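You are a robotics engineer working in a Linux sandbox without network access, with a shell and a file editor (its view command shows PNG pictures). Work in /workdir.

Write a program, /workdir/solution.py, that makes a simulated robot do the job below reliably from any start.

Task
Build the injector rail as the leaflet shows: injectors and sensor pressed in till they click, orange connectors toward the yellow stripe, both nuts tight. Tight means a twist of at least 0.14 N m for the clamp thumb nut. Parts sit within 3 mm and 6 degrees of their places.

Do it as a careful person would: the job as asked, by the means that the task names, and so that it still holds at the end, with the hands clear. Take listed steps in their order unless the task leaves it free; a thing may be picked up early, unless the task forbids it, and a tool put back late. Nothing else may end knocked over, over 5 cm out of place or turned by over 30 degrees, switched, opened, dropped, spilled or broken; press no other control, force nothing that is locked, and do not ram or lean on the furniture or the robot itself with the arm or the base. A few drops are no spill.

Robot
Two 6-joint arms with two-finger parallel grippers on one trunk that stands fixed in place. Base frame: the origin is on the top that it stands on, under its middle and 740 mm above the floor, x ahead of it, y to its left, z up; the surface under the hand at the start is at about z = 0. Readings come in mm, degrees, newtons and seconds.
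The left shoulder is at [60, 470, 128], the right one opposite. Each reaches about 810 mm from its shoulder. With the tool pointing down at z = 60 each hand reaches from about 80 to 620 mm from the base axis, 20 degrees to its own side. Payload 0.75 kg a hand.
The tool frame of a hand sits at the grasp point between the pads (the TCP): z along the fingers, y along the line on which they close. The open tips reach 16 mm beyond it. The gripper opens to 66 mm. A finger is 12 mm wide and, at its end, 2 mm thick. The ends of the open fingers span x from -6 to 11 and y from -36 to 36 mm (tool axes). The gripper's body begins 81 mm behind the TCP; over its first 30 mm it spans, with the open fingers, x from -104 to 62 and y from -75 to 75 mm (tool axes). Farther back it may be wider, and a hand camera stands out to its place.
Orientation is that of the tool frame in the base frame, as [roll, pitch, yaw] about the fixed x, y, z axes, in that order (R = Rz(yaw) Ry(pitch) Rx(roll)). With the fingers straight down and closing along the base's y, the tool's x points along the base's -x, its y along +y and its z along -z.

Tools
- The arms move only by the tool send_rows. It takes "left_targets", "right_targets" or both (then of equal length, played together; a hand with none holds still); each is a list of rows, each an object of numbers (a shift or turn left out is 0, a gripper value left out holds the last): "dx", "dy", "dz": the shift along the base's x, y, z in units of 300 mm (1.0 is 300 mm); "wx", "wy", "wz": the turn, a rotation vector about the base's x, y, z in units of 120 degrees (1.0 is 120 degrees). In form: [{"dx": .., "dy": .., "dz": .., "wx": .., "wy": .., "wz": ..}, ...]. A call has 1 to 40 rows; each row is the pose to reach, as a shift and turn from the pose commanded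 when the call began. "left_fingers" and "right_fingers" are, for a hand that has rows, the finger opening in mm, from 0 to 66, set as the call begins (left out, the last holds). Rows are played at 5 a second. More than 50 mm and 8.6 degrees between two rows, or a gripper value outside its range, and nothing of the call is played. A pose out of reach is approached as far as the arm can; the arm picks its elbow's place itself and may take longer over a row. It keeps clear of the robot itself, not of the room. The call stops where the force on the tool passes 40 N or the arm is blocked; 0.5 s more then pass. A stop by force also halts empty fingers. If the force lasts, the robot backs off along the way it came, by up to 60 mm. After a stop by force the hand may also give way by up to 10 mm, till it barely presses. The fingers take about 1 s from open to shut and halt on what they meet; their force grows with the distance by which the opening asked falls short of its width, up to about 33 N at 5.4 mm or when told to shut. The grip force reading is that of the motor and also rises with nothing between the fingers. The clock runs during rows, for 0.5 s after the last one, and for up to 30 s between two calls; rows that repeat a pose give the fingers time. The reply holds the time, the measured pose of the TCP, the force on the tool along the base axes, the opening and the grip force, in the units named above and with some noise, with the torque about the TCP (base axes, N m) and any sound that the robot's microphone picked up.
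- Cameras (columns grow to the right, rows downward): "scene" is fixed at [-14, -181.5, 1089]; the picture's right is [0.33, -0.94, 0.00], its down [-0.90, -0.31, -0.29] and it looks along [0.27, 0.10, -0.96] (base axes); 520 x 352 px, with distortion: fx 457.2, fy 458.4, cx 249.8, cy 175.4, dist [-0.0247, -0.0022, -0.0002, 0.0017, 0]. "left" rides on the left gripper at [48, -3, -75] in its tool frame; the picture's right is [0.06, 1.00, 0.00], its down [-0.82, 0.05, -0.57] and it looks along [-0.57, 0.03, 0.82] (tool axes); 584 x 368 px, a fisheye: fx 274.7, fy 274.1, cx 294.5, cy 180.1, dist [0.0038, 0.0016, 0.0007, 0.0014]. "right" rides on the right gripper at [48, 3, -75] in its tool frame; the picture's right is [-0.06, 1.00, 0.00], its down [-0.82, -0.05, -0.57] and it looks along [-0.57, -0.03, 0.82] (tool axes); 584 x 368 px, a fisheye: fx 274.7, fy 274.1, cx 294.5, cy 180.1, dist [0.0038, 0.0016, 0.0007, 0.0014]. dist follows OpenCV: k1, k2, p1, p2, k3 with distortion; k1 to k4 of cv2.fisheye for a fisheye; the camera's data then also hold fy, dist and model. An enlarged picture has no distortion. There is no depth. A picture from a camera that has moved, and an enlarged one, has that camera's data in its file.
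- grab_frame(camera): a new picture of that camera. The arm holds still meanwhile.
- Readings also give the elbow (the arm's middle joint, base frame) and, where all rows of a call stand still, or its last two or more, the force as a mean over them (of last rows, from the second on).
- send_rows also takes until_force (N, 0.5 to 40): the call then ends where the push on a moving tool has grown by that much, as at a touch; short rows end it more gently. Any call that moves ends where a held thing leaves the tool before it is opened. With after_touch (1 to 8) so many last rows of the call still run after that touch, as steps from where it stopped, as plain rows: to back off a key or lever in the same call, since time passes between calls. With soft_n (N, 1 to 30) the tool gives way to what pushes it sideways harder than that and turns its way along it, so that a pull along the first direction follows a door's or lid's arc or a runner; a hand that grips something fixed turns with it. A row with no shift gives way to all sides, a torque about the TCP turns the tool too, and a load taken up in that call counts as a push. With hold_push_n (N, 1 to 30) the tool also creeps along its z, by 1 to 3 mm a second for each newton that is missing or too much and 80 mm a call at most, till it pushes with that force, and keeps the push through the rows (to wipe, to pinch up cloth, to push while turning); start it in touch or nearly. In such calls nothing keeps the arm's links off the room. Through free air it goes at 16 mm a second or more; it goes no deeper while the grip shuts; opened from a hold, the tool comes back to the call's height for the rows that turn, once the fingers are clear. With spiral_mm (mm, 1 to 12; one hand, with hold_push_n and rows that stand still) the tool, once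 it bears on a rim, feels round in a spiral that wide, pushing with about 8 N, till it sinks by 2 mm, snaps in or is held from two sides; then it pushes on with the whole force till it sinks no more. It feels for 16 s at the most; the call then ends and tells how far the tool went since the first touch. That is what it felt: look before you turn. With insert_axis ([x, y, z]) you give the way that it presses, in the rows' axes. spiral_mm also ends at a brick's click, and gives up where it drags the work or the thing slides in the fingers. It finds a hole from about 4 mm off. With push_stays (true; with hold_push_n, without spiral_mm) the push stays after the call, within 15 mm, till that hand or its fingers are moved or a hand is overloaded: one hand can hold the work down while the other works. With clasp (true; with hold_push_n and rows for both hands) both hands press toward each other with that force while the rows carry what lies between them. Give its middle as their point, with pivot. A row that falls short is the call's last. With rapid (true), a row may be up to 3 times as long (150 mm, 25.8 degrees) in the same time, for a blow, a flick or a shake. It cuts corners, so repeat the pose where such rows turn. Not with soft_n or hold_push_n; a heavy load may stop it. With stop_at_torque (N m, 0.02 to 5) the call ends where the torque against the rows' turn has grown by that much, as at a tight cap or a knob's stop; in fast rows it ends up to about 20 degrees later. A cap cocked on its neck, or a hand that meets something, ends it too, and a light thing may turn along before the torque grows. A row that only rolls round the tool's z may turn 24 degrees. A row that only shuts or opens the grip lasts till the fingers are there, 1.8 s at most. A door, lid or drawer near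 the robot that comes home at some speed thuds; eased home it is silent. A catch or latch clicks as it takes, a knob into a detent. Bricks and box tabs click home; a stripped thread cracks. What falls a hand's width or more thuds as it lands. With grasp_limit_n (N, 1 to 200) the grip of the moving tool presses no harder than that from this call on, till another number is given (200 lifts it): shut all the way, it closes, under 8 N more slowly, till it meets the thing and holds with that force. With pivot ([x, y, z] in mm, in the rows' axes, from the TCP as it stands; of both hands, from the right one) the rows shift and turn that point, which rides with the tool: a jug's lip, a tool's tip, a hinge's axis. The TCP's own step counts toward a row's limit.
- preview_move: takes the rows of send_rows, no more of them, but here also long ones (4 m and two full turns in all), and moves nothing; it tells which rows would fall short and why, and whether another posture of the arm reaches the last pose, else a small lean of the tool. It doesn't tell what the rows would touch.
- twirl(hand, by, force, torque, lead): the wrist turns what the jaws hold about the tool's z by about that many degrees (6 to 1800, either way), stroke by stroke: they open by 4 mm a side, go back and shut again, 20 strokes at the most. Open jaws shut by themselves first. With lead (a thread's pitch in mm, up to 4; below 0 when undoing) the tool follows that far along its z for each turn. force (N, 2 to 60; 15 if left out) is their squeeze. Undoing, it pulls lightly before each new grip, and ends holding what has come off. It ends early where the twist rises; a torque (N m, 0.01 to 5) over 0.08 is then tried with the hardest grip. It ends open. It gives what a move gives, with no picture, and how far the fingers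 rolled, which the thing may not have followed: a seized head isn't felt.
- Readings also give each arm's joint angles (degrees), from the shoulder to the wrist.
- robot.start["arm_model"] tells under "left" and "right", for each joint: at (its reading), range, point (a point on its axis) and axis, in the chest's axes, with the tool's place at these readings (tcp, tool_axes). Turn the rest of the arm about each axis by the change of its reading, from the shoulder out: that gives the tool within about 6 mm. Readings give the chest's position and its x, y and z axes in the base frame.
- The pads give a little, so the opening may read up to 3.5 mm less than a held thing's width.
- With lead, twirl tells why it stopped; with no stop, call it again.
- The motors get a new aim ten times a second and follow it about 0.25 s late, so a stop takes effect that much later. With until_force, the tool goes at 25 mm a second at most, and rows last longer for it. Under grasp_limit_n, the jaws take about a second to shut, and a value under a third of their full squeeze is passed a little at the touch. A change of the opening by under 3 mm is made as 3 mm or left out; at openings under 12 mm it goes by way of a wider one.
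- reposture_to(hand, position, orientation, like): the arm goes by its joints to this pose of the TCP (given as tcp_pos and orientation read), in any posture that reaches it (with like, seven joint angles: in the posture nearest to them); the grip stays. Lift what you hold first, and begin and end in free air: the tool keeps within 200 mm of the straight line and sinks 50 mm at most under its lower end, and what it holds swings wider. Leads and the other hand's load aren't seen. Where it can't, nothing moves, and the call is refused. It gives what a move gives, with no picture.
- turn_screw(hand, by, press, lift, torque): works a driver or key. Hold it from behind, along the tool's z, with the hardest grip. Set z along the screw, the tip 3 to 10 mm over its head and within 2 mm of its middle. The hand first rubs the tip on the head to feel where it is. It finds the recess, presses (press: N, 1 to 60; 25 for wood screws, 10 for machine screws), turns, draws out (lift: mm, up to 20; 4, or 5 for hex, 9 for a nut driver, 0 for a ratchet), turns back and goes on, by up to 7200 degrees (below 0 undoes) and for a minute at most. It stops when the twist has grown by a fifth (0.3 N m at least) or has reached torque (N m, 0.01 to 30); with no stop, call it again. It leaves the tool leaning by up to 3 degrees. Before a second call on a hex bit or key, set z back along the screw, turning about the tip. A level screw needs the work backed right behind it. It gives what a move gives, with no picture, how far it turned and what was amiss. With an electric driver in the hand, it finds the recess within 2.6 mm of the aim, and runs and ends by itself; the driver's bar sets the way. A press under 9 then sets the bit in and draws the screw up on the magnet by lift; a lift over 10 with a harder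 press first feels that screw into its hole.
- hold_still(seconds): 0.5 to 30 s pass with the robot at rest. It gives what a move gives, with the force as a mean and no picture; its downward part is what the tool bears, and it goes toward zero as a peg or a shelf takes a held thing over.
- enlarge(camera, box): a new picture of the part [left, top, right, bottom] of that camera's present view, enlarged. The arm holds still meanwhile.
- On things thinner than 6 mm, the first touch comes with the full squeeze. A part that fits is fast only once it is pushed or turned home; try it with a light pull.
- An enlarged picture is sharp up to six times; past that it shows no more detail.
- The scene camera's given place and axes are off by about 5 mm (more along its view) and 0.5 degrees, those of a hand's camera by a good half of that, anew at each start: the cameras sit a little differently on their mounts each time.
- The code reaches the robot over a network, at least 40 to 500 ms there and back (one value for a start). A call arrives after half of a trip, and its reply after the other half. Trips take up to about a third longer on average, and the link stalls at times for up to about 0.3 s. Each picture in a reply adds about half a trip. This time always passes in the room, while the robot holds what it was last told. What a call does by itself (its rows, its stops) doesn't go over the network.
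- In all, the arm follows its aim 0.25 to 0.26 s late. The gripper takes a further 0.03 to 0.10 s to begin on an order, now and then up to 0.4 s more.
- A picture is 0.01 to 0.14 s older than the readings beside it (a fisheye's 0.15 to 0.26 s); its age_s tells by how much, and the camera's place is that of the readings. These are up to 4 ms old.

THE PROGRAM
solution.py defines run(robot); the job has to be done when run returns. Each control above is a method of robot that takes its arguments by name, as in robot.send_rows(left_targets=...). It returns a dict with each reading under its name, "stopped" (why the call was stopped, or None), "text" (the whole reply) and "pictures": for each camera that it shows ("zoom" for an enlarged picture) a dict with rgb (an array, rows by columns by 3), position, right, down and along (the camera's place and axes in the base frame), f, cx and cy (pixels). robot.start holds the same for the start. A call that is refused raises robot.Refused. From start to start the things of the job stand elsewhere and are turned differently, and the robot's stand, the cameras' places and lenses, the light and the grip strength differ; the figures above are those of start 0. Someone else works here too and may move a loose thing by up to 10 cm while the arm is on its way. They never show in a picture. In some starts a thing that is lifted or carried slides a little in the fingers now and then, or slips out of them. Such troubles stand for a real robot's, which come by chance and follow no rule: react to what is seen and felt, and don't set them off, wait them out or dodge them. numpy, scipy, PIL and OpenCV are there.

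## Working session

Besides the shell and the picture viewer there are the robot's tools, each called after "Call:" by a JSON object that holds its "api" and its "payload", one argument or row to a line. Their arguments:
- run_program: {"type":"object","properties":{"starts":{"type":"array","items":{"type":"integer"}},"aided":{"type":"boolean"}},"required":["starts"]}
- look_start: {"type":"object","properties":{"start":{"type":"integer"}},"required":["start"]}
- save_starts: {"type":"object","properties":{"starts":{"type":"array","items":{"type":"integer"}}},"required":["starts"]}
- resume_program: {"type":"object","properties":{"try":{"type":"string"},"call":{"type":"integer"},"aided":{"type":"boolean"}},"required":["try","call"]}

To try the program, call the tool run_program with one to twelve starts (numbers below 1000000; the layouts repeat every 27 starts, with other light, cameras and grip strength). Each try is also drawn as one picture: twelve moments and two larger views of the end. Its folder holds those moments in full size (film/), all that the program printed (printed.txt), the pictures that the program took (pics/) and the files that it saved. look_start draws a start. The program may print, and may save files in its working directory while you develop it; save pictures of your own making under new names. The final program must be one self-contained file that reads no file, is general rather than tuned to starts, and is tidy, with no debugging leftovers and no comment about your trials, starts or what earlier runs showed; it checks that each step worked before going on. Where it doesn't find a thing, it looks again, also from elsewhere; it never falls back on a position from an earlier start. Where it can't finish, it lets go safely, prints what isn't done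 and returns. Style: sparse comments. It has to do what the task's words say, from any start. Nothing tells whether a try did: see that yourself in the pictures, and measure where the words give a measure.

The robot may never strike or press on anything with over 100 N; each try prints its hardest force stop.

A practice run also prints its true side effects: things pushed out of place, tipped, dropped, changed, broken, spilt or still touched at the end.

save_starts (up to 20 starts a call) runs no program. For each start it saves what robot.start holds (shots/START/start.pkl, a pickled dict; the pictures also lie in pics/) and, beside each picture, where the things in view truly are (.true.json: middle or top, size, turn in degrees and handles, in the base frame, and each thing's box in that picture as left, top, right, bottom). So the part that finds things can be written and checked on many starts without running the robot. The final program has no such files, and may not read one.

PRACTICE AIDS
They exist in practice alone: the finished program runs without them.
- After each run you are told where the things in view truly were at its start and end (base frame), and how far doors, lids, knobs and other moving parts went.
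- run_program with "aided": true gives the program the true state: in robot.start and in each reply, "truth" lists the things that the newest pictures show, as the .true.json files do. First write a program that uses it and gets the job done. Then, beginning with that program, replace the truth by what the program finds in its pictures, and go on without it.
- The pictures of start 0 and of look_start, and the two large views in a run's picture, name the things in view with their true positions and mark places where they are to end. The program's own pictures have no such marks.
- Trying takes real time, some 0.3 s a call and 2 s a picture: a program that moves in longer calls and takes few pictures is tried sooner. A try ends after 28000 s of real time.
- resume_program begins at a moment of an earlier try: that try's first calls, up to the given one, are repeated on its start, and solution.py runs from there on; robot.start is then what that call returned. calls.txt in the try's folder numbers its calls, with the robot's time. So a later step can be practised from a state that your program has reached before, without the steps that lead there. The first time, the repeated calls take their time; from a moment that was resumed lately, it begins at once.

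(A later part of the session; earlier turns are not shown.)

```bash
cd /workdir; cat src/i_job.py | tail -n +420; cat src/f_move.py src/g_plan.py
```

```text
            rail = self.sight_rail(arm, thing.seat[:3, 3], size=400).T
        else:
            arm, thing, rail = self.set_bar()
        seat, T = thing.seat, rail @ thing.seat
        picture = arm.look(apply(T, thing.centre), 400)
        fit = Fit(thing.shape, T, picture, [(fingers(arm.opening), arm.tool)], 4, spread_along(rail, (1, 1, 5, .5, 3, .5)), thing.centre)
        self.show(arm, 'set bar', thing.shape, picture, fit, T) #dev
        log('BAR', tr(arm, 'bar', thing.middle)) #dev
        thing.T, thing.seat = fit.T, None
        if fit.score < .5:
            self.lose(thing)
        if fit.score < .5 or abs(difference(fit.T, T, thing.centre)[2]) > 3.5:
            raise Trouble('the bar does not lie on the shoulders of the studs')
        self.mount(thing, seat)

    def start_nut(self):
        """Sets a nut on its stud and turns it, till a light pull shows that the thread has caught."""
        arm, thing, seat = self.fetch('nut', STUD_TOP)
        arm.grip(0, 200, 3)
        q = arm.solve(self.rail.T @ seat @ inv(arm.hold))
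        low, high = self.sweep(arm, q, arm.opening, thing)
        seat = seat @ spin(Z * (q[5] - np.clip(high - 200, low, q[5])))
        for across, along in PECKS:
            rail = self.align(arm, shift(across, along, 0) @ seat, 3, .4)
            tip = arm.hold[:3, 3]
            arm.dip(7, tip)
            self.state(arm, 'dipped', rail @ seat @ inv(arm.hold), tip) #dev
            arm.push(6, tip)
            self.state(arm, 'pushed', rail @ seat @ inv(arm.hold), tip) #dev
            log('      ', tr(arm, 'nut', (rail @ seat)[:3, 3])) #dev
            arm.roll(min(high, arm.q[5] + 200), 8, stop_at_torque=.15)
            self.state(arm, 'turned', rail @ seat @ inv(arm.hold), tip) #dev
            log('      ', tr(arm, 'nut', (rail @ seat)[:3, 3])) #dev
            before = arm.tool[2, 3]
            arm.dip(-4.5, tip)
            log('   rise %.1f' % (arm.tool[2, 3] - before), arm.force, tr(arm, 'nut', (rail @ seat)[:3, 3]), tr(arm, 'rail', thing.middle)) #dev
            if arm.tool[2, 3] < before + 2.2:
                self.let_go(arm)
                self.put(thing, shift(seat[0, 3], 0, LOOSE['nut']))
                return thing
            arm.line(shift(0, 0, 10) @ arm.tool)
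        raise Trouble('the nut does not catch on the stud')

    def screw_on(self):
        """Runs a nut down in strokes of the wrist, each centred on it anew, and tightens it."""
        thing = self.standing('nut') or self.start_nut()
        arm, G = self.overhand(thing, [thing.T], 3.5, 31)
        found, rail = self.examine(arm, thing, [thing.seat], (2, 2, .5, .3, .3, .1), 4, first=True)
        log('  nut at', found[:3, 3]) #dev
        low, high = self.sweep(arm, arm.solve(thing.T @ G), 31, thing)
        place = apply(rail, thing.seat[:3, 3])

        def seen():
            return self.measure(arm, thing, [pose(None, place)], shift(*place - apply(rail, thing.seat[:3, 3])) @ rail, (2, 2, .01, .3, .3, .1), 5)[:3, 3]

        def centre(point):
            arm.settle(pose(downward(heading(arm.tool[:3, 0]) + 180), point + G[:3, 3]), across=.35, along=1, tilt=.7)

        # Seen from two sides, the nut shows how far the camera is off the wrist's axis.
        arm.roll(min(high, low + 180))
        centre(place)
        before, axes = seen(), arm.tool[:2, :2]
        arm.roll(low)
        friction = np.median([arm.roll(arm.q[5] + 3) and arm.torque[2] for _ in range(5)])
        bias = np.linalg.solve(axes - arm.tool[:2, :2] + .05 * np.eye(2), (before - seen())[:2]).clip(-2.5, 2.5)
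        log('  sweep', low, high, 'friction', friction, 'bias', bias) #dev
        turns, twists = 0, []
        while turns < 10 and len(twists) < 5 and not (twists and max(twists) > .25 - .02 * len(twists)):
            place[:2] = seen()[:2] - arm.tool[:2, :2] @ bias
            centre(place)
            self.state(arm, 'centred %.1f' % turns, pose(None, place + G[:3, 3])) #dev
            start = arm.q[5]
            arm.grip(0, 200, 5)
            if not arm.roll(high, 8, stop_at_torque=.1):
                twists += self.tighten(arm, high, friction)
            self.state(arm, 'turned', pose(None, place + G[:3, 3])) #dev
            turns += (arm.q[5] - start) / 360
            sunk = min((arm.q[5] - start) / 360, thing.seat[2, 3] - SEAT['nut'])
            self.put(thing, shift(0, 0, -sunk) @ thing.seat)
            place[2] -= sunk
            arm.grip(31, rows=3)
            arm.roll(low)
        arm.line(shift(0, 0, 25) @ arm.tool)
        log('NUT', turns, twists, tr(arm, 'nut', thing.middle), tr(arm, 'rail', thing.middle)) #dev
        if max(twists + [0]) < .17:
            raise Trouble('the nut does not come tight')
        self.mount(thing, shift(thing.seat[0, 3], 0, SEAT['nut']))

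    def tighten(self, arm, limit, friction):
        """Turns on in small steps till the twist is enough or the fingers slip; gives the twist reached, if it had begun to rise."""
        readings, most = [0], 0
        for _ in range(22):
            if arm.q[5] > limit - 3:
                break
            arm.roll(arm.q[5] + 3)
            readings.append(arm.torque[2] - friction)
            twist = np.mean(readings[-2:])
            most = max(most, twist)
            if twist > .25 or twist < most - .08:
                break
        log('  twist', np.array(readings)) #dev
        return [most] * bool(most > .1)

    def undone(self):
        return [kind for kind in PLACES for _ in self.vacant(kind)]

    def advance(self):
        """Looks the rail over and does the first step of the leaflet that is still open."""
        if not self.surveyed:
            return self.get_bearings()
        arm = self.find_rail()
        self.review(arm)
        kind = self.undone()[0]
        log('=====', kind, len(self.vacant(kind))) #dev
        if kind == 'injector':
            if kind in self.last_seen:
                return self.search(kind, self.last_seen.pop(kind))
            self.check_seals(arm)
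            while self.vacant('seal'):
                log('  SEAL IN DOUBT') #dev
                self.put_seal()
        {'seal': self.put_seal, 'bar': self.put_bar, 'nut': self.screw_on}.get(kind, partial(self.press_in, kind))()

    def work(self):
        """Goes on till all is fitted, looking again after each mishap; gives up when they keep coming."""
        mishaps = 0
        while self.undone():
            try:
                if self.shaken:
                    self.recover()
                self.advance()
                self.shaken = 0
                save(self) #dev
            except (Trouble, np.linalg.LinAlgError, self.robot.Refused) as trouble:
                log('TROUBLE', repr(trouble)) #dev
                if max(a.reply['time_s'] for a in self.arms) > TIME_CAP: raise RuntimeError('time cap') #dev
                self.shaken, mishaps = self.shaken + 1, mishaps + 1
                if self.shaken > 10 or mishaps > 50:
                    raise

    def withdraw(self):
        for move in [self.recover] + [partial(self.park, arm) for arm in sorted(self.arms, key=lambda arm: arm.parked)]:
            with suppress(Trouble, self.robot.Refused):
                move()


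# ---------------------------------------------------------------- moving about


class Mover:
    """Keeps the arms clear of the things."""

    def __init__(self, robot):
        self.robot = robot
        self.arms = [Arm(robot, 'left'), Arm(robot, 'right')]
        self.things = [Thing('pole', np.eye(4))] + [Thing('foot', shift(60, y, 0)) for y in (470, -470)]
        self.things += [Thing('wall', shift(780, 0, 0)), Thing('wall', spin(Z * 90))]
        self.place_wall()

    def place_wall(self):
        """The bench stands in a corner; the wall on the left is taken to be just past the arm's foot, or past the outermost thing."""
        y = self.arms[0].wall = max([590] + [thing.middle[1] + 190 for thing in self.of(*PLACES)])
        self.of('wall')[1].T[1, 3] = y

    def of(self, *kinds):
        return [t for t in self.things if t.kind in kinds]

    def others(self, *but):
        return [t for t in self.things if t not in but]

    def room(self, arm, q, floor=30., enough=25.):
        """The least gap between the arm, with what it holds, and the things or a floor."""
        elbow, wrist, _ = skeleton(q + arm.error[:6])
        tool = arm.tool_at(q)
        points = hand_points(arm.opening)
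        if arm.held:
            points = np.vstack([points, apply(arm.hold, arm.held.cloud)])
        points = apply(tool, points)
        things = self.others(arm.held)
        gap = min(clearance(points, things, enough), points[:, 2].min() - floor + enough, arm.elbow_room(q))
        forearm = apply(arm.base, np.linspace(elbow, wrist, 12))
        return min(gap, clearance(forearm, [t for t in things if t.kind != 'foot'], enough + 40) - 40)

    def raised(self, arm, q, height):
        """Postures that lift the tool to a height, giving way where the arm is too short or too near the wall."""
        out, T = [q], arm.tool_at(q)
        while T[2, 3] < height - 1:
            T = arm.within_reach(shift(0, 0, min(15, height - T[2, 3])) @ T)
            for _ in range(12):
                if arm.reaches(T):
                    break
                inward = unit((arm.base[:3, 3] - T[:3, 3]) * (1, 1, 0))
                if arm.solve(T)[2] < LOWEST[2]:
                    T = shift(*3 * inward) @ T
                elif arm.elbow_room(arm.solve(T)) <= 22:
                    T = shift(*-3 * inward) @ T
                else:
                    T = nudge(T, np.r_[0, 0, 0, np.cross(Z, inward) * (1.5 if arm.solve(T)[4] > HIGHEST[4] else -1.5)])
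            if not arm.reaches(T) or np.abs(arm.solve(T) - out[-1]).max() > 25:
                break
            out.append(arm.solve(T))
        return out

    def free(self, arm, a, b, gap):
        return all(self.room(arm, q) >= gap for q in [a] + arm.steps(a, b, 20)[::-1])

    def route(self, arm, goal):
        """The legs of a way to a posture: up, across and down."""
        low = min(arm.tool[2, 3], arm.tool_at(goal)[2, 3])
        chance = np.random.default_rng(0)
        for gap, detours in ((24, 0), (14, 0), (14, 25), (5, 25)):
            for height in low + np.array([0, 25, 50, 85, 130, 190]):
                up, down = self.raised(arm, arm.q, height), self.raised(arm, goal, height)[::-1]
                if min(self.room(arm, up[-1]), self.room(arm, down[0])) < gap:
                    continue
                if min(self.room(arm, q, 0) - min(3, self.room(arm, ends, 0) - 1) for leg, ends in ((up, arm.q), (down, goal)) for q in leg) < 0:
                    continue
                if self.free(arm, up[-1], down[0], gap):
                    return up[1:], down[:1], down[1:]
                for _ in range(detours):
                    via = ((up[-1] + down[0]) / 2 + chance.normal(0, (15, 25, 25, 15, 20, 50)) - (0, 20, 0, 0, 0, 0)).clip(LOWEST, HIGHEST)
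                    if self.free(arm, via, up[-1], gap) and self.free(arm, via, down[0], gap):
                        return up[1:], [via, down[0]], down[1:]
        raise Trouble('no clear way for the %s arm' % arm.side)

    def go(self, arm, T):
        T = arm.within_reach(T)
        if not arm.reaches(T, -1):
            raise Trouble('out of reach')
        for other in self.arms:
            if other is not arm and not other.parked:
                self.park(other)
        self.travel(arm, T)
        arm.parked = False

    def park(self, arm):
        self.travel(arm, pose(downward(), (270, 470 * arm.sign, 260)))
        arm.parked = True

    def travel(self, arm, T):
        arm.felt = 0.
        arm.drive([q for leg in self.route(arm, arm.solve(T)) for q in leg + leg[-1:]])
# ---------------------------------------------------------------- choosing grasps

# For each part: height of the grasp on its axis, how far the fingertips go past it, the opening to come with and to shut to, squeeze.
GRIPS = {'seal': (8, 3, 29, 14.5, 200), 'injector': (71.5, 4.5, 27, 0, 20), 'sensor': (30, 4.5, 32, 0, 20),
         'bar': (4, 1, 33, 0, 15), 'nut': (10, 6.5, 33, 0, 10)}
NOZZLE = 13


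def upright(T):
    return T[2, 2] > .7


def inverted(T):
    return T[2, 2] < -.7


def turned(seat, step=15):
    return [seat @ spin(Z * a) for a in range(0, 360, step)]


def grasp_pose(kind, azimuth, lean, height):
    """The tool's pose in the part's frame."""
    depth, pad = GRIPS[kind][1], 0 if kind == 'nut' else PAD
    if kind in ('seal', 'bar', 'nut') and abs(lean) < 60:
        depth -= (8.3 - pad) * abs(np.sin(np.radians(lean)))
    return pose(downward(azimuth, lean), Z * height) @ shift(-pad, 0, depth - 16)


def grasps(kind, T, final):
    """Grasps of a part that rests at T, each with how awkward it is; only final ones can take it to its place."""
    height, up = GRIPS[kind][0] - 2.5 * (kind == 'seal' and not final), heading(T[2, :2])
    if kind == 'bar':
        return [(shift(x, 0, 0) @ grasp_pose(kind, azimuth, lean, height), abs(lean) / 15 + abs(x) / 4)
                for azimuth in (0, 180) for lean in (0, -12, 12, -24, 24) + (-40, 40) * (not final) for x in (0,) + (-40, 40) * (not final)]
    if kind in TUMBLED and final and not upright(T):
        return []
    if kind == 'nut' and inverted(T):
        over = shift(0, 0, 18) @ spin(X * 180)
        return [(over @ G, cost) for G, cost in grasps(kind, T @ over, final)]
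    if upright(T):
        level = [azimuth for azimuth in up + np.arange(0, 360, 15) if abs(T[2, :3] @ downward(azimuth)[:, 1]) < .1]
        most = {'nut': 0, 'seal': 24}.get(kind, 90) if final else 90
        return [(grasp_pose(kind, azimuth, lean, height), abs(lean) / 8 + (lean / 10) ** 2 * (final and kind == 'seal'))
                for azimuth in level for lean in (0, -12, 12, -24, 24, 40, -49) if abs(lean) <= most]
    if kind in TUMBLED:
        ways = [(0, lean, height) for lean in (40, 49, 70, 90, 115)]
    else:
        heights = [height] + [NOZZLE] * (kind == 'injector' and not final)
        ways = list(itertools.product((0, -15, 15, -30, 30), (45, 52, 60, 70, 90) + (110, 130) * (not final), heights))
    return [(grasp_pose(kind, up + side + roll, lean * sign, at), abs(roll) / 12 + abs(lean - 45) / 20 + 3 * (sign < 0 and kind == 'injector') + 3 * (at != height))
            for side, sign in ((0, 1), (180, -1)) for roll, lean, at in ways]


class Planner(Mover):
    def __init__(self, robot):
        super().__init__(robot)
        self.tried = []
        blade = FINGER[::5] + 16 * Y
        self.hull = np.vstack([lattice(*PALM, 40), lattice((30, 63), (-10, 10), (-95, -66), 40), lattice((-105, -40), (-23, 23), (-140, -80), 70),
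                               blade, blade * (1, -1, 1)])

    def strain(self, arm, poses, fine=False):
        """How near the arm is to its limits, its foot and the wall, at these poses and just over them; for fine work a bent elbow is steadier."""
        q = np.array([arm.solve(poses), arm.solve(shift(0, 0, 25) @ poses)])
        q[1, ..., 2] = q[1, ..., 2].clip(LOWEST[2])
        hand = self.hull @ poses[..., :3, :3].swapaxes(-1, -2) + poses[..., None, :3, 3] - arm.base[:3, 3] * (1, 1, 0)
        foot = np.hypot((np.hypot(hand[..., 0], hand[..., 1]) - 104).clip(0), (hand[..., 2] - 72).clip(0)).min(-1) - 8
        spare = np.concatenate([np.minimum(q - LOWEST, HIGHEST - q).min(0), np.stack([foot, arm.elbow_room(q).min(0) - 22], -1)], -1)
        cost = (1 - spare / (10, 10, 22, 20, 12, 10, 14, 30)).clip(0) @ (2, 2, 4, 2, 2, 3, 5, 2) + (35 - q[0, ..., 4]).clip(0) / 8
        return np.where(spare.min(-1) < 0, np.inf, cost + fine * (68 - q[0, ..., 2]).clip(0) / 4)

    def staleness(self, poses):
        """A cost for each time that such tool poses have been tried before."""
        return 2 * sum((norm(poses[..., :3, 3] - T[:3, 3], axis=-1) < 10) & ((poses[..., :3, :3] * T[:3, :3]).sum((-1, -2)) > 2.6) for T in self.tried)

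    def crowding(self, T, opening, thing):
        """How near the open hand is to other things, at T and on its way there."""
        points = apply(T, hand_points(opening))
        if points[:, 2].min() < 1 + min(0, thing.bottom(thing.T)) or apply(T, HAND_BODY)[:, 2].min() < 9:
            return np.inf
        gap = clearance(np.vstack([points, points[::2] + 12 * Z, points[1::2] + 25 * Z]), self.others(thing), 10)
        return np.inf if gap < 1.5 else (10 - gap) / 3

    def carry(self, thing, T, targets, limit=np.inf, fine=False):
        """The best way to take a thing from T to one of the target poses: (cost, arm, grasp, target), or None."""
        opening, targets, best, options = GRIPS[thing.kind][2], np.array(targets), None, []
        for G, cost in grasps(thing.kind, T, fine):
            for arm in self.arms:
                total = cost + self.strain(arm, T @ G) + self.strain(arm, targets @ G, fine) + self.staleness(T @ G) + self.staleness(targets @ G)
                options += [(total[k], arm, G, k) for k in np.flatnonzero(total < limit)]
        at_pick, weighed = {}, 0
        for total, arm, G, k in sorted(options, key=lambda o: o[0]):
            if total >= limit or (best and weighed > 60):
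                break
            if id(G) not in at_pick:
                at_pick[id(G)] = self.crowding(T @ G, opening, thing)
            total += at_pick[id(G)]
            if total < limit:
                total += self.crowding(targets[k] @ G, opening - 3, thing)
                weighed += 1
            if total < limit:
                limit, best = total, (total, arm, G, targets[k])
        return best

    def free_spots(self, thing, goal):
        """Places on the table that both the arm nearest the thing and the arm nearest its goal reach, best first."""
        giver, taker = (min(self.arms, key=lambda arm: norm(arm.base[:3, 3] - p)) for p in (thing.middle, goal))
        spots, out = [], []
        for x, y in itertools.product(range(120, 500, 25), range(-400, 401, 25)):
            away = {arm: norm(arm.base[:2, 3] - (x, y)) for arm in self.arms}
            farthest = max(away[giver], away[taker], 480)
            if farthest < 580 and min(away.values()) > 260:
                gap = clearance(ring(thing.radius * .7, 8, x, y, 12), self.others(thing), 70)
                if gap > 22:
                    spots.append((farthest / 15 - gap / 10 + norm(thing.middle[:2] - (x, y)) / 400, x, y))
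        for _, x, y in sorted(spots):
            if all(np.hypot(x - u, y - v) > 60 for u, v in out):
                out.append((x, y))
        return out[:10]

    def relay(self, thing, targets, limit):
        """The best first leg to a free spot on the table from where a thing can go on to its targets, or None."""
        if limit < 2.5:
            return None
        round_one, spots = thing.kind in TUMBLED, self.free_spots(thing, targets[0, :3, 3])
        usual = max(RESTS.get(thing.kind, [np.eye(4)])[:2], key=lambda R: R[2, :3] @ thing.T[2, :3])
        best = None
        # A seal or nut that cannot be stood up at once is first laid on its side, facing a better way.
        for rest in [usual] + TUMBLED.get(thing.kind, [])[:not upright(thing.T)]:
            direct = rest is usual
            rest = shift(*-apply(rest, thing.centre)[:2], 0) @ rest
            for count, (x, y) in enumerate(spots):
                for yaw in [0] if round_one and direct else range(0, 360, 30):
                    T = shift(x, y, 0) @ spin(Z * yaw) @ rest
                    second = self.carry(thing, T, targets if direct else turned(shift(x, y, 0), 30), limit, fine=direct)
                    first = second and self.carry(thing, thing.T, turned(T) if round_one else [T], (limit - second[0]) * 2)
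                    if first:
                        limit, best = second[0] + first[0] / 2, first
                if best and count >= 2:
                    break
            if best:
                return best
```

```bash
cd /workdir; cat src/h_find.py src/d_room.py
```

```text
# ---------------------------------------------------------------- finding and measuring

KINDS = ('long block', 'square block', 'bar', 'injector', 'sensor', 'nut', 'seal')
STATIONS = [(290, 110), (120, 170), (260, 400), (440, 370), (450, 130), (70, 10), (330, 560), (130, 320), (560, 250), (200, 250), (340, -30)]


def resting(kind, T, give=1):
    """The spread of a thing's pose where it rests; with more give, it may be propped up."""
    if kind == 'bar':
        return spread_along(T, (6, 6, .4 * give, .3, .5 * give, 6))
    if kind in RESTS and abs(T[2, 2]) < .7:
        return spread_along(turn(Z * heading(T[:3, 2])), (6, 6, .3 * give, 4 if kind == 'injector' else .1, .6 * give, 6))
    return spread_along(np.eye(3), (6, 6, .4 * give, .5 * give, .5 * give, .1 if kind in ('seal', 'nut', 'sensor') else 6))


def levelled(thing, T):
    """The nearest pose in which a thing stands straight or lies flat."""
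    axis = T[:3, 2]
    S = nudge(T, np.r_[0, 0, 0, angles(swing(axis, axis * (Z if abs(axis[2]) > .7 else X + Y)))], thing.centre)
    return shift(0, 0, thing.bottom(T) - thing.bottom(S)) @ S


def tumbles(thing, T, level, arm):
    """The other ways in which a seal or a nut may rest where it is."""
    homeward = heading(arm.base[:3, 3] - T[:3, 3])
    ways = [spin(Z * (homeward + yaw)) @ TUMBLED[thing.kind][0] for yaw in range(-75, 90 if thing.kind == 'seal' else 270, 30)]
    ways += RESTS[thing.kind] + TUMBLED[thing.kind][1:]
    return [shift(*(apply(T, thing.centre) - apply(S, thing.centre))[:2], level) @ S for S in ways if between(S[:3, 2], T[:3, 2]) > 10]


class Finder(Planner):
    def __init__(self, robot):
        super().__init__(robot)
        self.rail, self.cal, self.surveyed = None, None, False
        self.fitted = {}  # the parts' seats on the rail, by kind and place

    def vacant(self, kind):
        return [x for x in PLACES[kind] if (kind, x) not in self.fitted]

    def lacking(self, kind):
        return len(self.of(kind)) < (len(self.vacant(kind)) if kind in PLACES else 1)

    def state(self, arm, tag, T=None, point=(0, 0, 0)): #dev
        log(f'  t{arm.reply["time_s"]:.0f}', tag, '' if T is None else difference(arm.tool, T, point), 'F', arm.force, 'open', arm.opening, arm.reply[arm.side + '_finger_force'], says(arm)) #dev

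    def show(self, arm, tag, shape, picture, fit, guess): #dev
        n = dump(tag, picture, [(shape, fit.T)], [(fingers(arm.opening), arm.tool)]) #dev
        log(f'  #{n}', tag, '%.2f' % fit.score, fit.count, difference(fit.T, guess, fit.centre), *['%s %.1f' % kv for kv in getattr(fit, 'shares', {}).items()]) #dev

    def screens(self, arm, thing):
        out = [(fingers(arm.opening), arm.tool)]
        if arm.held not in (None, thing):
            out.append((arm.held.shape, arm.tool @ arm.hold))
        if thing is not self.rail:
            out.append((self.rail.shape, self.rail.T))
        return out

    def overlook(self, arm, point, distance=400, lowest=300):
        """Takes the camera to where it looks down on a point, clear of the fingers; false if it cannot."""
        options = []
        for yaw, pitch, roll in itertools.product(range(0, 360, 20), range(-25, 66, 10), (0, -20, 20)):
            T = arm.view(point, distance, downward(yaw, pitch, roll), 15)
            T = shift(0, 0, max(0, lowest - T[2, 3])) @ T
            slant = between(apply(T, arm.mount()[:3, 3]) - point, Z)
            options.append((self.strain(arm, T) + (slant / 15) ** 2 + norm(arm.solve(T) - arm.q) / 90, T))
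        for cost, T in sorted(options, key=lambda o: o[0])[:40]:
            if cost < np.inf and self.room(arm, arm.solve(T)) >= 25:
                self.go(arm, T)
                if not arm.held and arm.opening < 60:
                    arm.grip(66, rows=3)
                return True
        return False

    def nearest_arm(self, point):
        return min(self.arms, key=lambda arm: norm(arm.base[:3, 3] - point) + 60 * arm.parked)

    def tour(self, near=None):
        """Takes the hands over the table, first round a point if one is given, and yields the arm at each stop."""
        stops = [] if near is None else [(self.nearest_arm(near), near * (1, 1, 0) + d) for d in np.vstack([0 * Z, ring(110, 0, n=3)])]
        for stations in (STATIONS[:5], STATIONS[5:]):
            stops += [(arm, np.array([x, y * arm.sign, 0.])) for arm in sorted(self.arms, key=lambda a: a.parked) for x, y in stations]
        for arm, point in stops:
            if self.overlook(arm, point):
                yield arm

    def scene(self):
        return Picture(self.robot.grab_frame(camera='scene')['pictures']['scene'])

    def get_bearings(self):
        """Finds the leaflet and the rail, calibrates the arms on the rail, and then finds the rest."""
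        for arm in self.arms:
            self.park(arm)
        for picture in itertools.chain([self.scene()], (arm.look() for arm in self.tour())):
            for kind in ('leaflet', 'rail'):
                found = [] if self.of(kind) else spot(kind, [View(picture, self.of('leaflet'))])
                log(kind, [('%.2f' % s, T[:2, 3], heading(T[:3, 0])) for s, T in found[:2]], dump('start', picture)) #dev
                if found and found[0][0] > .82:
                    self.things.append(Thing(kind, found[0][1]))
            if self.of('leaflet') and self.of('rail'):
                break
        if not self.of('rail'):
            raise Trouble('the rail is not to be seen')
        self.rail = self.of('rail')[0]
        self.cal = Calibration(self.arms, self.rail)
        for arm in self.arms:
            self.calibrate(arm)
        pictures = []
        for arm in self.tour():
            pictures.append(self.scan(arm, KINDS))
            if len(pictures) >= 10 and not any(map(self.lacking, KINDS)):
                break
        for leaflet in self.of('leaflet'):
            found = spot('leaflet', [View(picture) for picture in pictures], near=leaflet.T)
            log('leaflet', [('%.2f' % s, T[:2, 3], heading(T[:3, 0])) for s, T in found[:2]]) #dev
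            if found and found[0][0] > .85:
                leaflet.T = found[0][1]
        self.place_wall()
        self.surveyed = True

    def calibrate(self, arm):
        """Finds the arm's errors from the sight of its fingertips, and of the rail from several sides."""
        picture = arm.look(apply(arm.tool, (0, 0, 5)), 110)
        T = arm.tool
        for reach in (8, 1.5):
            fit = Fit(fingers(arm.opening, True), T, picture, reach=reach, spread=(4, 4, 4, .3, .3, .3))
            T = fit.T
        if fit.score > .4:
            self.cal.update(arm, picture, fit, True)
        log(arm.side, 'fingers', fit.score, arm.error[9:]) #dev
        known = False
        for yaw, pitch, roll, distance in ((0, 15, 0, 330), (0, -15, 0, 230), (70, 10, -20, 250), (140, 25, 0, 230), (-70, 10, 20, 250), (-140, 25, 0, 230)):
            point = apply(self.rail.T, (15, 0, 20))
            outward = (point - arm.base[:3, 3]) * (1, 1, 0)
            for back in range(0, 300, 20):
                T = shift(*-back * unit(outward)) @ arm.view(point, distance, downward(heading(outward) + yaw, pitch, roll))
                T[2, 3] = max(T[2, 3], 135)
                if arm.reaches(T, 4) and self.room(arm, arm.solve(T)) >= 25:
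                    self.go(arm, T)
                    known = (known and self.fix_rail(arm, self.rail.T, 0)) or self.spot_rail(arm)
                    break
        log(arm.error, self.cal.x[30:]) #dev

    def fix_rail(self, arm, guess, play=1.):
        """Fits the whole rail near a guess and learns from it; false if it is not there."""
        picture = arm.look(apply(guess, (15, 0, 30)), 340)

        def fitted(T):
            for reach in (16, 2.5):
                fit = Fit(self.rail.shape, T, picture, self.screens(arm, self.rail), reach, (15, 15, 15, 4, 4, 4), slack=.5)
                T = fit.T
            return fit

        fit = fitted(guess)
        # The ports repeat, so a fit may be one port off.
        for step in (-40, 40):
            while .3 < fit.score < .93 and (other := fitted(fit.T @ shift(step, 0, 0))).score > fit.score + .03:
                log('  ALIAS', fit.score, other.score) #dev
                fit = other
        self.show(arm, 'whole rail', self.rail.shape, picture, fit, self.rail.T) #dev
        if fit.score > .55:
            self.cal.follow(arm, picture, fit, play)
        return fit.score > .55

    def spot_rail(self, arm):
        found = spot('rail', [View(arm.look(), self.of('leaflet'))])
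        return any(self.fix_rail(arm, T) for score, T in found[:2] if score > .45)

    def find_rail(self):
        """Looks for the rail anew, and gives the arm that sees it."""
        for arm in self.tour(self.rail.middle):
            if self.fix_rail(arm, self.rail.T, 9) or self.spot_rail(arm):
                for thing in self.things:
                    if thing.seat is not None:
                        thing.T = self.rail.T @ thing.seat
                return arm
        raise Trouble('the rail is not to be seen')

    def sight_rail(self, arm, point, learn=False, guess=None, spread=(2, 2, 1.2, .4, .4, .6), size=200):
        """The rail as this arm's camera sees it round one of its points; where too little of it shows, as it was last known."""
        guess = self.rail.T if guess is None else guess
        picture = arm.look(apply(guess, point), size)
        for reach in (4, 9):
            fit = Fit(self.rail.shape, guess, picture, self.screens(arm, self.rail), reach, spread, point, .5)
            self.show(arm, 'rail', self.rail.shape, picture, fit, guess) #dev
            if fit.score > .55:
                break
        else:
            if fit.count > 70 and fit.score < .4:
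                raise Trouble('the rail is not where it was')
            fit.T, fit.spread = guess, spread
        if learn and fit.score > .6:
            self.cal.follow(arm, picture, fit)
            fit.T = arm.tool @ arm.mount() @ inv(picture.pose) @ fit.T
        return fit

    def identify(self, arm, thing, guesses, reach):
        """The best fit of a resting thing, from guesses, in a close picture; it may turn out to have tumbled or to be propped up."""
        kind, middle, level = thing.kind, apply(guesses[0], thing.centre), thing.bottom(guesses[0])
        picture = arm.look(middle, 2 * thing.radius + 2 * reach + 24)
        screens, sight = self.screens(arm, thing), picture.pose[:3, 3] - middle
        close = norm(sight) < 220

        def best_of(poses, reach, give=1):
            slack = .8 if kind == 'nut' and not close else .25
            return max((Fit(thing.shape, T, picture, screens, reach, resting(kind, T, give), slack=slack) for T in poses), key=lambda f: f.score)

        best = best_of([levelled(thing, T) for T in guesses], reach)
        if kind in TUMBLED and .15 < best.score < .85:
            # From straight above, a nut looks the same either way up.
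            other = best_of([T for T in tumbles(thing, best.T, level, arm) if T[2, 2] * best.T[2, 2] > -.5 or between(sight, Z) > 18], 6)
            log('     plain %.2f tumbled %.2f' % (best.score, other.score), other.T[:3, 2]) #dev
            best = other if other.score > best.score + .05 else best
        if kind in GRIPS:
            for tilts, enough in (([0 * Z], .55 if kind == 'seal' else .9), (ring(14, 0, n=4), {'seal': .65, 'bar': 0}.get(kind, .8) * (best.score > .3))):
                if best.score < enough:
                    tilted = [nudge(best.T, np.r_[0, 0, norm(a) / 5, a], thing.centre) for a in tilts]
                    propped = best_of(tilted + guesses[:1], min(reach, 6), 12)
                    log('     flat %.2f propped %.2f' % (best.score, propped.score), difference(propped.T, best.T, thing.centre)) #dev
                    best = propped if propped.score > best.score + .1 else best
            # Size tells depth poorly: what seems sunk into its support is nearer along the line of sight.
            top = ground(apply(best.T, thing.centre), self.of('rail', 'long block', 'square block', 'bar'))
            best.T = shift(*sight / sight[2] * max(0, top * (level > top - 4) - 2 * close - thing.bottom(best.T))) @ best.T
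        self.show(arm, thing.kind, thing.shape, picture, best, guesses[0]) #dev
        return best

    def scan(self, arm, kinds):
        """Adds the things that this camera sees well and that are not known yet; gives its wide picture."""
        picture = arm.look()
        dump('wide', picture) #dev
        view, eye = View(picture, self.of('leaflet')), picture.pose[:3, 3]
        for kind in filter(self.lacking, kinds):
            small = kind in RESTS
            found = spot(kind, [view], self.of('rail', 'long block', 'square block', 'bar') * small)
            guesses = [(T, apply(T, LOOKS[kind][0][1].mean(0))) for score, T in found if score > (.55 if small else .8)]
            while guesses and self.lacking(kind):
                first = guesses[0][1]
                same = [between(key - eye, first - eye) < 2 for _, key in guesses]
                group = [T for (T, key), alike in zip(guesses, same) if alike and not self.covered(key, eye, kind)]
                guesses = [g for g, alike in zip(guesses, same) if not alike]
                if group and between(eye - first, Z) < 38:
                    thing = Thing(kind, group[0])
                    fit = self.identify(arm, thing, group, 6)
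                    # The rail's own edges can pass for a good share of a part's.
                    if fit.score > (.84 if kind in ('nut', 'bar') and self.rail.distance(apply(fit.T, thing.cloud)) < 3 else .6):
                        thing.T = fit.T
                        self.things.append(thing)
                        log('FOUND', kind, thing.middle, thing.T[:3, 2]) #dev
        return picture

    def covered(self, point, eye, kind):
        """Whether what shows at a point is a thing that is known already."""
        return any(hidden(apply(inv(t.T), [point]), apply(inv(t.T), eye), t.shape, 9 if t.kind == kind else 2)[0] for t in self.things)

    def search(self, kind, near=None):
        """Looks till one more thing of a kind is found."""
        known = len(self.of(kind))
        for count, arm in enumerate(self.tour(near)):
            self.scan(arm, [kind])
            if len(self.of(kind)) > known or (known and count >= 3):
                return
        raise Trouble('no %s is to be seen' % kind)

    def check_hold(self, arm):
        """Measures how the thing sits in the fingers, between whose pads it can only slide and swivel."""
        thing, shape = arm.held, arm.held.shape
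        if not arm.gripping:
            raise Trouble('the %s is not in the fingers' % thing.kind)
        if thing.kind == 'seal':
            squash = inv(arm.hold) @ np.diag([1, min(1, (arm.opening + 1) / 18), 1, 1]) @ arm.hold
            shape = [Solid(apply(squash, s.points), s.colour) for s in shape]
        T, grasp = arm.tool @ arm.hold, apply(inv(arm.hold), BITE)
        picture, screens = arm.look(apply(T, thing.centre), 2 * thing.radius + 30), self.screens(arm, thing)
        fit = Fit(shape, T, picture, screens, 3, spread_along(arm.tool, (1, .3, .5, .15, .15, .2)), grasp)
        swivels = [nudge(fit.T, np.r_[0, 0, 0, arm.tool[:3, 1] * a], grasp) for a in ((0, -12, 12) if fit.score < .65 else (0,))]
        loose = spread_along(arm.tool, (2, .3, .7, .15, 6, .2) if thing.kind == 'seal' and fit.score > .6 else (4, .3, 4, .15, 6, .2))
        slid = max((Fit(shape, S, picture, screens, 8, loose, grasp) for S in swivels), key=lambda f: f.score)
        log('     firm %.2f slid %.2f' % (fit.score, slid.score), difference(inv(arm.tool) @ slid.T, arm.hold, grasp)) #dev
        fit = slid if slid.score > fit.score + .08 else fit
        self.show(arm, 'hold', shape, picture, fit, T) #dev
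        if fit.score < .4:
            raise Trouble('the %s sits badly in the fingers' % thing.kind)
        arm.hold = inv(arm.tool) @ fit.T


# ---------------------------------------------------------------- what stands in the way

SHAPES['long block'] = [box((-100, 100), (-35, 35), (0, 32), 'wood')]
SHAPES['square block'] = [box((-30, 30), (-30, 30), (0, 20), 'wood')]
SHAPES['leaflet'] = [Solid([(x, y, z) for x in (-215, 215) for y, z in ((-6, 0), (134, 275), (197, 0))])]
SHAPES['pole'] = [rod(48, 0, 50), Solid(np.vstack([ring(32, 40), ring(60, 700, -150)]))]
SHAPES['foot'] = [rod(108, 0, 22), rod(62, 0, 170)]
SHAPES['wall'] = [box((0, 100), (-1000, 1000), (0, 900))]


def lattice(xs, ys, zs, gap):
    axes = [np.linspace(a, b, int(abs(b - a) / gap) + 2) for a, b in (xs, ys, zs)]
    P = np.array(list(itertools.product(*axes)))
    return P[((P == P.min(0)) | (P == P.max(0))).any(1)]


def cloud(shape, gap=5):
    """Points on the edges and faces of a shape."""
    out = []
    for s in shape:
        if s.planes is not None and len(s.points) == 8:
            out.append(lattice(*zip(s.points.min(0), s.points.max(0)), gap))
        elif s.planes is not None:
            low, high = s.points[:40:4], s.points[-40::4]
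            out += [s.points[::4]] + [low + (high - low) * t for t in np.linspace(0, 1, int((high - low)[0, 2] / gap) + 2)]
    return np.vstack(out)


PALM = (-30, 30), (-76, 76), (-112, -74)
HAND_BODY = np.vstack([lattice(*PALM, 12), lattice((30, 63), (-10, 10), (-95, -66), 10),
                       lattice((-105, -40), (-23, 23), (-140, -80), 14), lattice((-35, 35), (-35, 35), (-230, -112), 20)])
FINGER = np.array([(np.interp(-z, (-16, 20, 48, 74), np.array((-1.7, -16.4, -28, -22)) * (1 - a) + np.array((8.3, 16.9, 27, 22)) * a),
                    np.interp(-z, (-16, 20, 48, 74), np.array((0, 4, 6, 6)) * (1 - b) + np.array((2, 14, 24, 25)) * b), z)
                   for z in np.arange(16, -75, -4.5) for a in np.linspace(0, 1, 3 if z > 0 else 7) for b in (0, 1)])


def hand_points(opening):
    one = FINGER + Y * opening / 2
    return np.vstack([one, one * (1, -1, 1), HAND_BODY])


class Thing:
    def __init__(self, kind, T):
        self.kind, self.T, self.shape = kind, T, SHAPES[kind]
        self.seat = None  # its pose on the rail, once it has been stood there
        self.clicked = False
        corners = np.vstack([s.points for s in self.shape])
        self.centre = (corners.min(0) + corners.max(0)) / 2
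        self.radius = norm(corners - self.centre, axis=1).max()

    @cached_property
    def cloud(self):
        return cloud(self.shape)

    @property
    def middle(self):
        return apply(self.T, self.centre)

    def bottom(self, T):
        return apply(T, self.cloud)[:, 2].min()

    def distance(self, points, limit=30.):
        points = points[norm(points - self.middle, axis=1) < self.radius + limit]
        if len(points):
            points = apply(inv(self.T), points)
            for s in self.shape:
                if s.planes is not None:
                    limit = min(limit, (points @ s.planes[:, :3].T + s.planes[:, 3]).max(1).min())
        return limit


def clearance(points, things, limit=30.):
    return min([limit] + [t.distance(points, limit) for t in things])
```

```bash
cd /workdir; cat dev/devkit.py dev/x7.py dev/build.sh dev/ed.py dev/s.py
```

```text
# ---- development aids
import pickle as _pk, os as _os, time as _time
np.set_printoptions(precision=2, suppress=True, linewidth=200)
TIME_CAP = 2900
_F = open('out.txt', 'w', buffering=1); _N = [0]; _os.makedirs('dbg', exist_ok=True)
def log(*a): print(*a, file=_F)
def dump(tag, picture, items=(), screens=()):
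    im = np.ascontiguousarray(picture.rgb[:, :, ::-1]); eye = inv(picture.pose)
    for (shape, T), col in zip(items, [(0, 255, 255), (255, 255, 0), (255, 0, 255), (0, 255, 0)] * 9):
        for x, y in outline(shape, eye @ T, picture, [(s, eye @ S) for s, S in screens])[1]:
            cv2.circle(im, (int(x * 16), int(y * 16)), 10, col, -1, cv2.LINE_AA, 4)
    _N[0] += 1; name = f'dbg/{_N[0]:03d}_{tag.replace(" ", "_")}'
    cv2.imwrite(name + '.jpg', im, [1, 92])
    _pk.dump(dict(data=picture.data, pose=picture.pose, items=[T for _, T in items], screens=screens and [S for _, S in screens]), open(name + '.pkl', 'wb'))
    return _N[0]
def truth_things(truth):
    out = []
    for t in truth:
        c, yaw, n = np.array(t['centre']), t['yaw'], t['name']; flat = pose(turn(Z * yaw), c * [1, 1, 0])
        if n == 'injector rail body': out.append(Thing('rail', flat @ shift(-12.5, 0, 0)))
        elif n == 'injector seal': out.append(Thing('seal', flat))
        elif n == 'clamp bar': out.append(Thing('bar', flat))
        elif n == 'clamp thumb nut': out.append(Thing('nut', flat))
        elif n == 'injector block': out.append(Thing('long block', flat))
        elif n == 'sensor block': out.append(Thing('square block', flat))
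        elif n == 'leaflet': out.append(Thing('leaflet', flat @ shift(0, -96.5, 0)))
        elif n == 'gas injector': out.append(Thing('injector', flat @ shift(0, 0, 11) @ spin(-Z * 90) @ spin(Y * 90) @ spin(-Z * 10) @ shift(0, -7, -39)))
        elif n == 'pressure sensor': out.append(Thing('sensor', flat @ shift(0, 0, 10.4) @ spin(Y * 90) @ shift(0, 0, -23)))
    return out
NAMES = {'seal': 'injector seal', 'injector': 'gas injector', 'sensor': 'pressure sensor', 'bar': 'clamp bar', 'nut': 'clamp thumb nut', 'rail': 'injector rail body'}
def tr(arm, kind, p):
    if 'truth' not in arm.robot.start: return ''
    c = [t for t in arm.robot.grab_frame(camera=arm.side).get('truth', []) if t['name'] == NAMES[kind]]
    if not c: return None
    t = min(c, key=lambda t: norm(np.array(t['centre'][:2]) - p[:2])); return t['centre'], t['yaw'], t.get('tilt')
def says(arm): return ' | '.join(l for l in arm.reply['text'].split('\n') if not l.startswith(('left', 'right', 'chest', 'time_s')))
def save(J, name=None):
    name = name or 'step%02d' % len(J.fitted)
    _pk.dump((J.cal.x, J.cal.P, J.fitted, [(t.kind, t.T, t.seat) for t in J.things], [(a.aim, a.lag, a.parked, a.hold, a.held and J.things.index(a.held), a.taken_at) for a in J.arms]), open(name + '.pkl', 'wb'))
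    log('SAVED', name, max(a.reply['time_s'] for a in J.arms), 'cpu %.0f' % _time.process_time())
def restore(J, path):
    x, P, J.fitted, things, arms = _pk.load(open(path, 'rb')); J.things = []
    for k, T, seat in things:
        t = Thing(k, T); J.things.append(t); t.seat = seat
    J.rail = J.of('rail')[0]; J.cal = Calibration(J.arms, J.rail); J.cal.x, J.cal.P = x, P; J.cal.publish(); J.reshape(); J.surveyed = True
    if not J.of('wall'): J.things += [Thing('wall', shift(780, 0, 0)), Thing('wall', spin(Z * 90))]; J.place_wall()
    J.arms[0].wall = J.of('wall')[1].T[1, 3]
    for a, (aim, lag, parked, hold, held, at) in zip(J.arms, arms): a.aim, a.lag, a.parked, a.hold, a.held, a.doubt, a.taken_at = aim, lag, parked, hold, held and J.things[held], 0, at
    return J
def resumed(robot, path):
    s = dict(robot.hold_still(seconds=.5)); s['pictures'] = {}
    for c in ('left', 'right'):
        r = robot.grab_frame(camera=c); s['pictures'][c] = r['pictures'][c]
    if 'truth' in r: s['truth'] = r['truth']
    robot.start = s
    return restore(Job(robot), path)
def go_through(J):
    try:
        J.work(); log('DONE')
    except Exception:
        import traceback; log(traceback.format_exc())
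    J.withdraw()
def run(robot):
    go_through(Job(robot))
#!/bin/bash
# build.sh EXPERIMENT : sources + aids + experiment -> solution.py
cd /workdir; cat src/[a-z]_*.py dev/devkit.py $1 > solution.py; python3 -m py_compile solution.py
def sub(path, a, b, n=1):
    path = '/workdir/src/' + path
    s = open(path).read(); assert s.count(a) == n, (path, a, s.count(a)); open(path, 'w').write(s.replace(a, b))
def between_marks(path, a, b, new):
    path = '/workdir/src/' + path
    s = open(path).read(); assert s.count(a) == 1, (a, s.count(a)); i = s.index(a); j = s.index(b, i + 1) if b else len(s)
    open(path, 'w').write(s[:i] + new + s[j:])
#!/usr/bin/env python3
# summary of the last N runs
import sys, glob, re, os
runs = sorted(glob.glob('/workdir/runs/*'))
n = int(sys.argv[1]) if len(sys.argv) > 1 else 1
for r in runs[-n:]:
    p = r + '/out.txt'
    if not os.path.exists(p): print(r, 'no out'); continue
    L = open(p).read().split('\n'); step = ''
    print('#####', os.path.basename(r), [l for l in L if l.startswith('SAVED')][-1:], 'DONE' if 'DONE' in L else 'NOT DONE', 'relays', sum(' relay ' in l for l in L))
    for i, l in enumerate(L):
        if l.startswith('====='): step = l[6:]
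        if re.search('TROUBLE|STOP(?! .*torque)|GONE|RAIL MOVED|Error|^NUT|replan', l): print('  ', i + 1, step, '|', l.strip()[:200])
```

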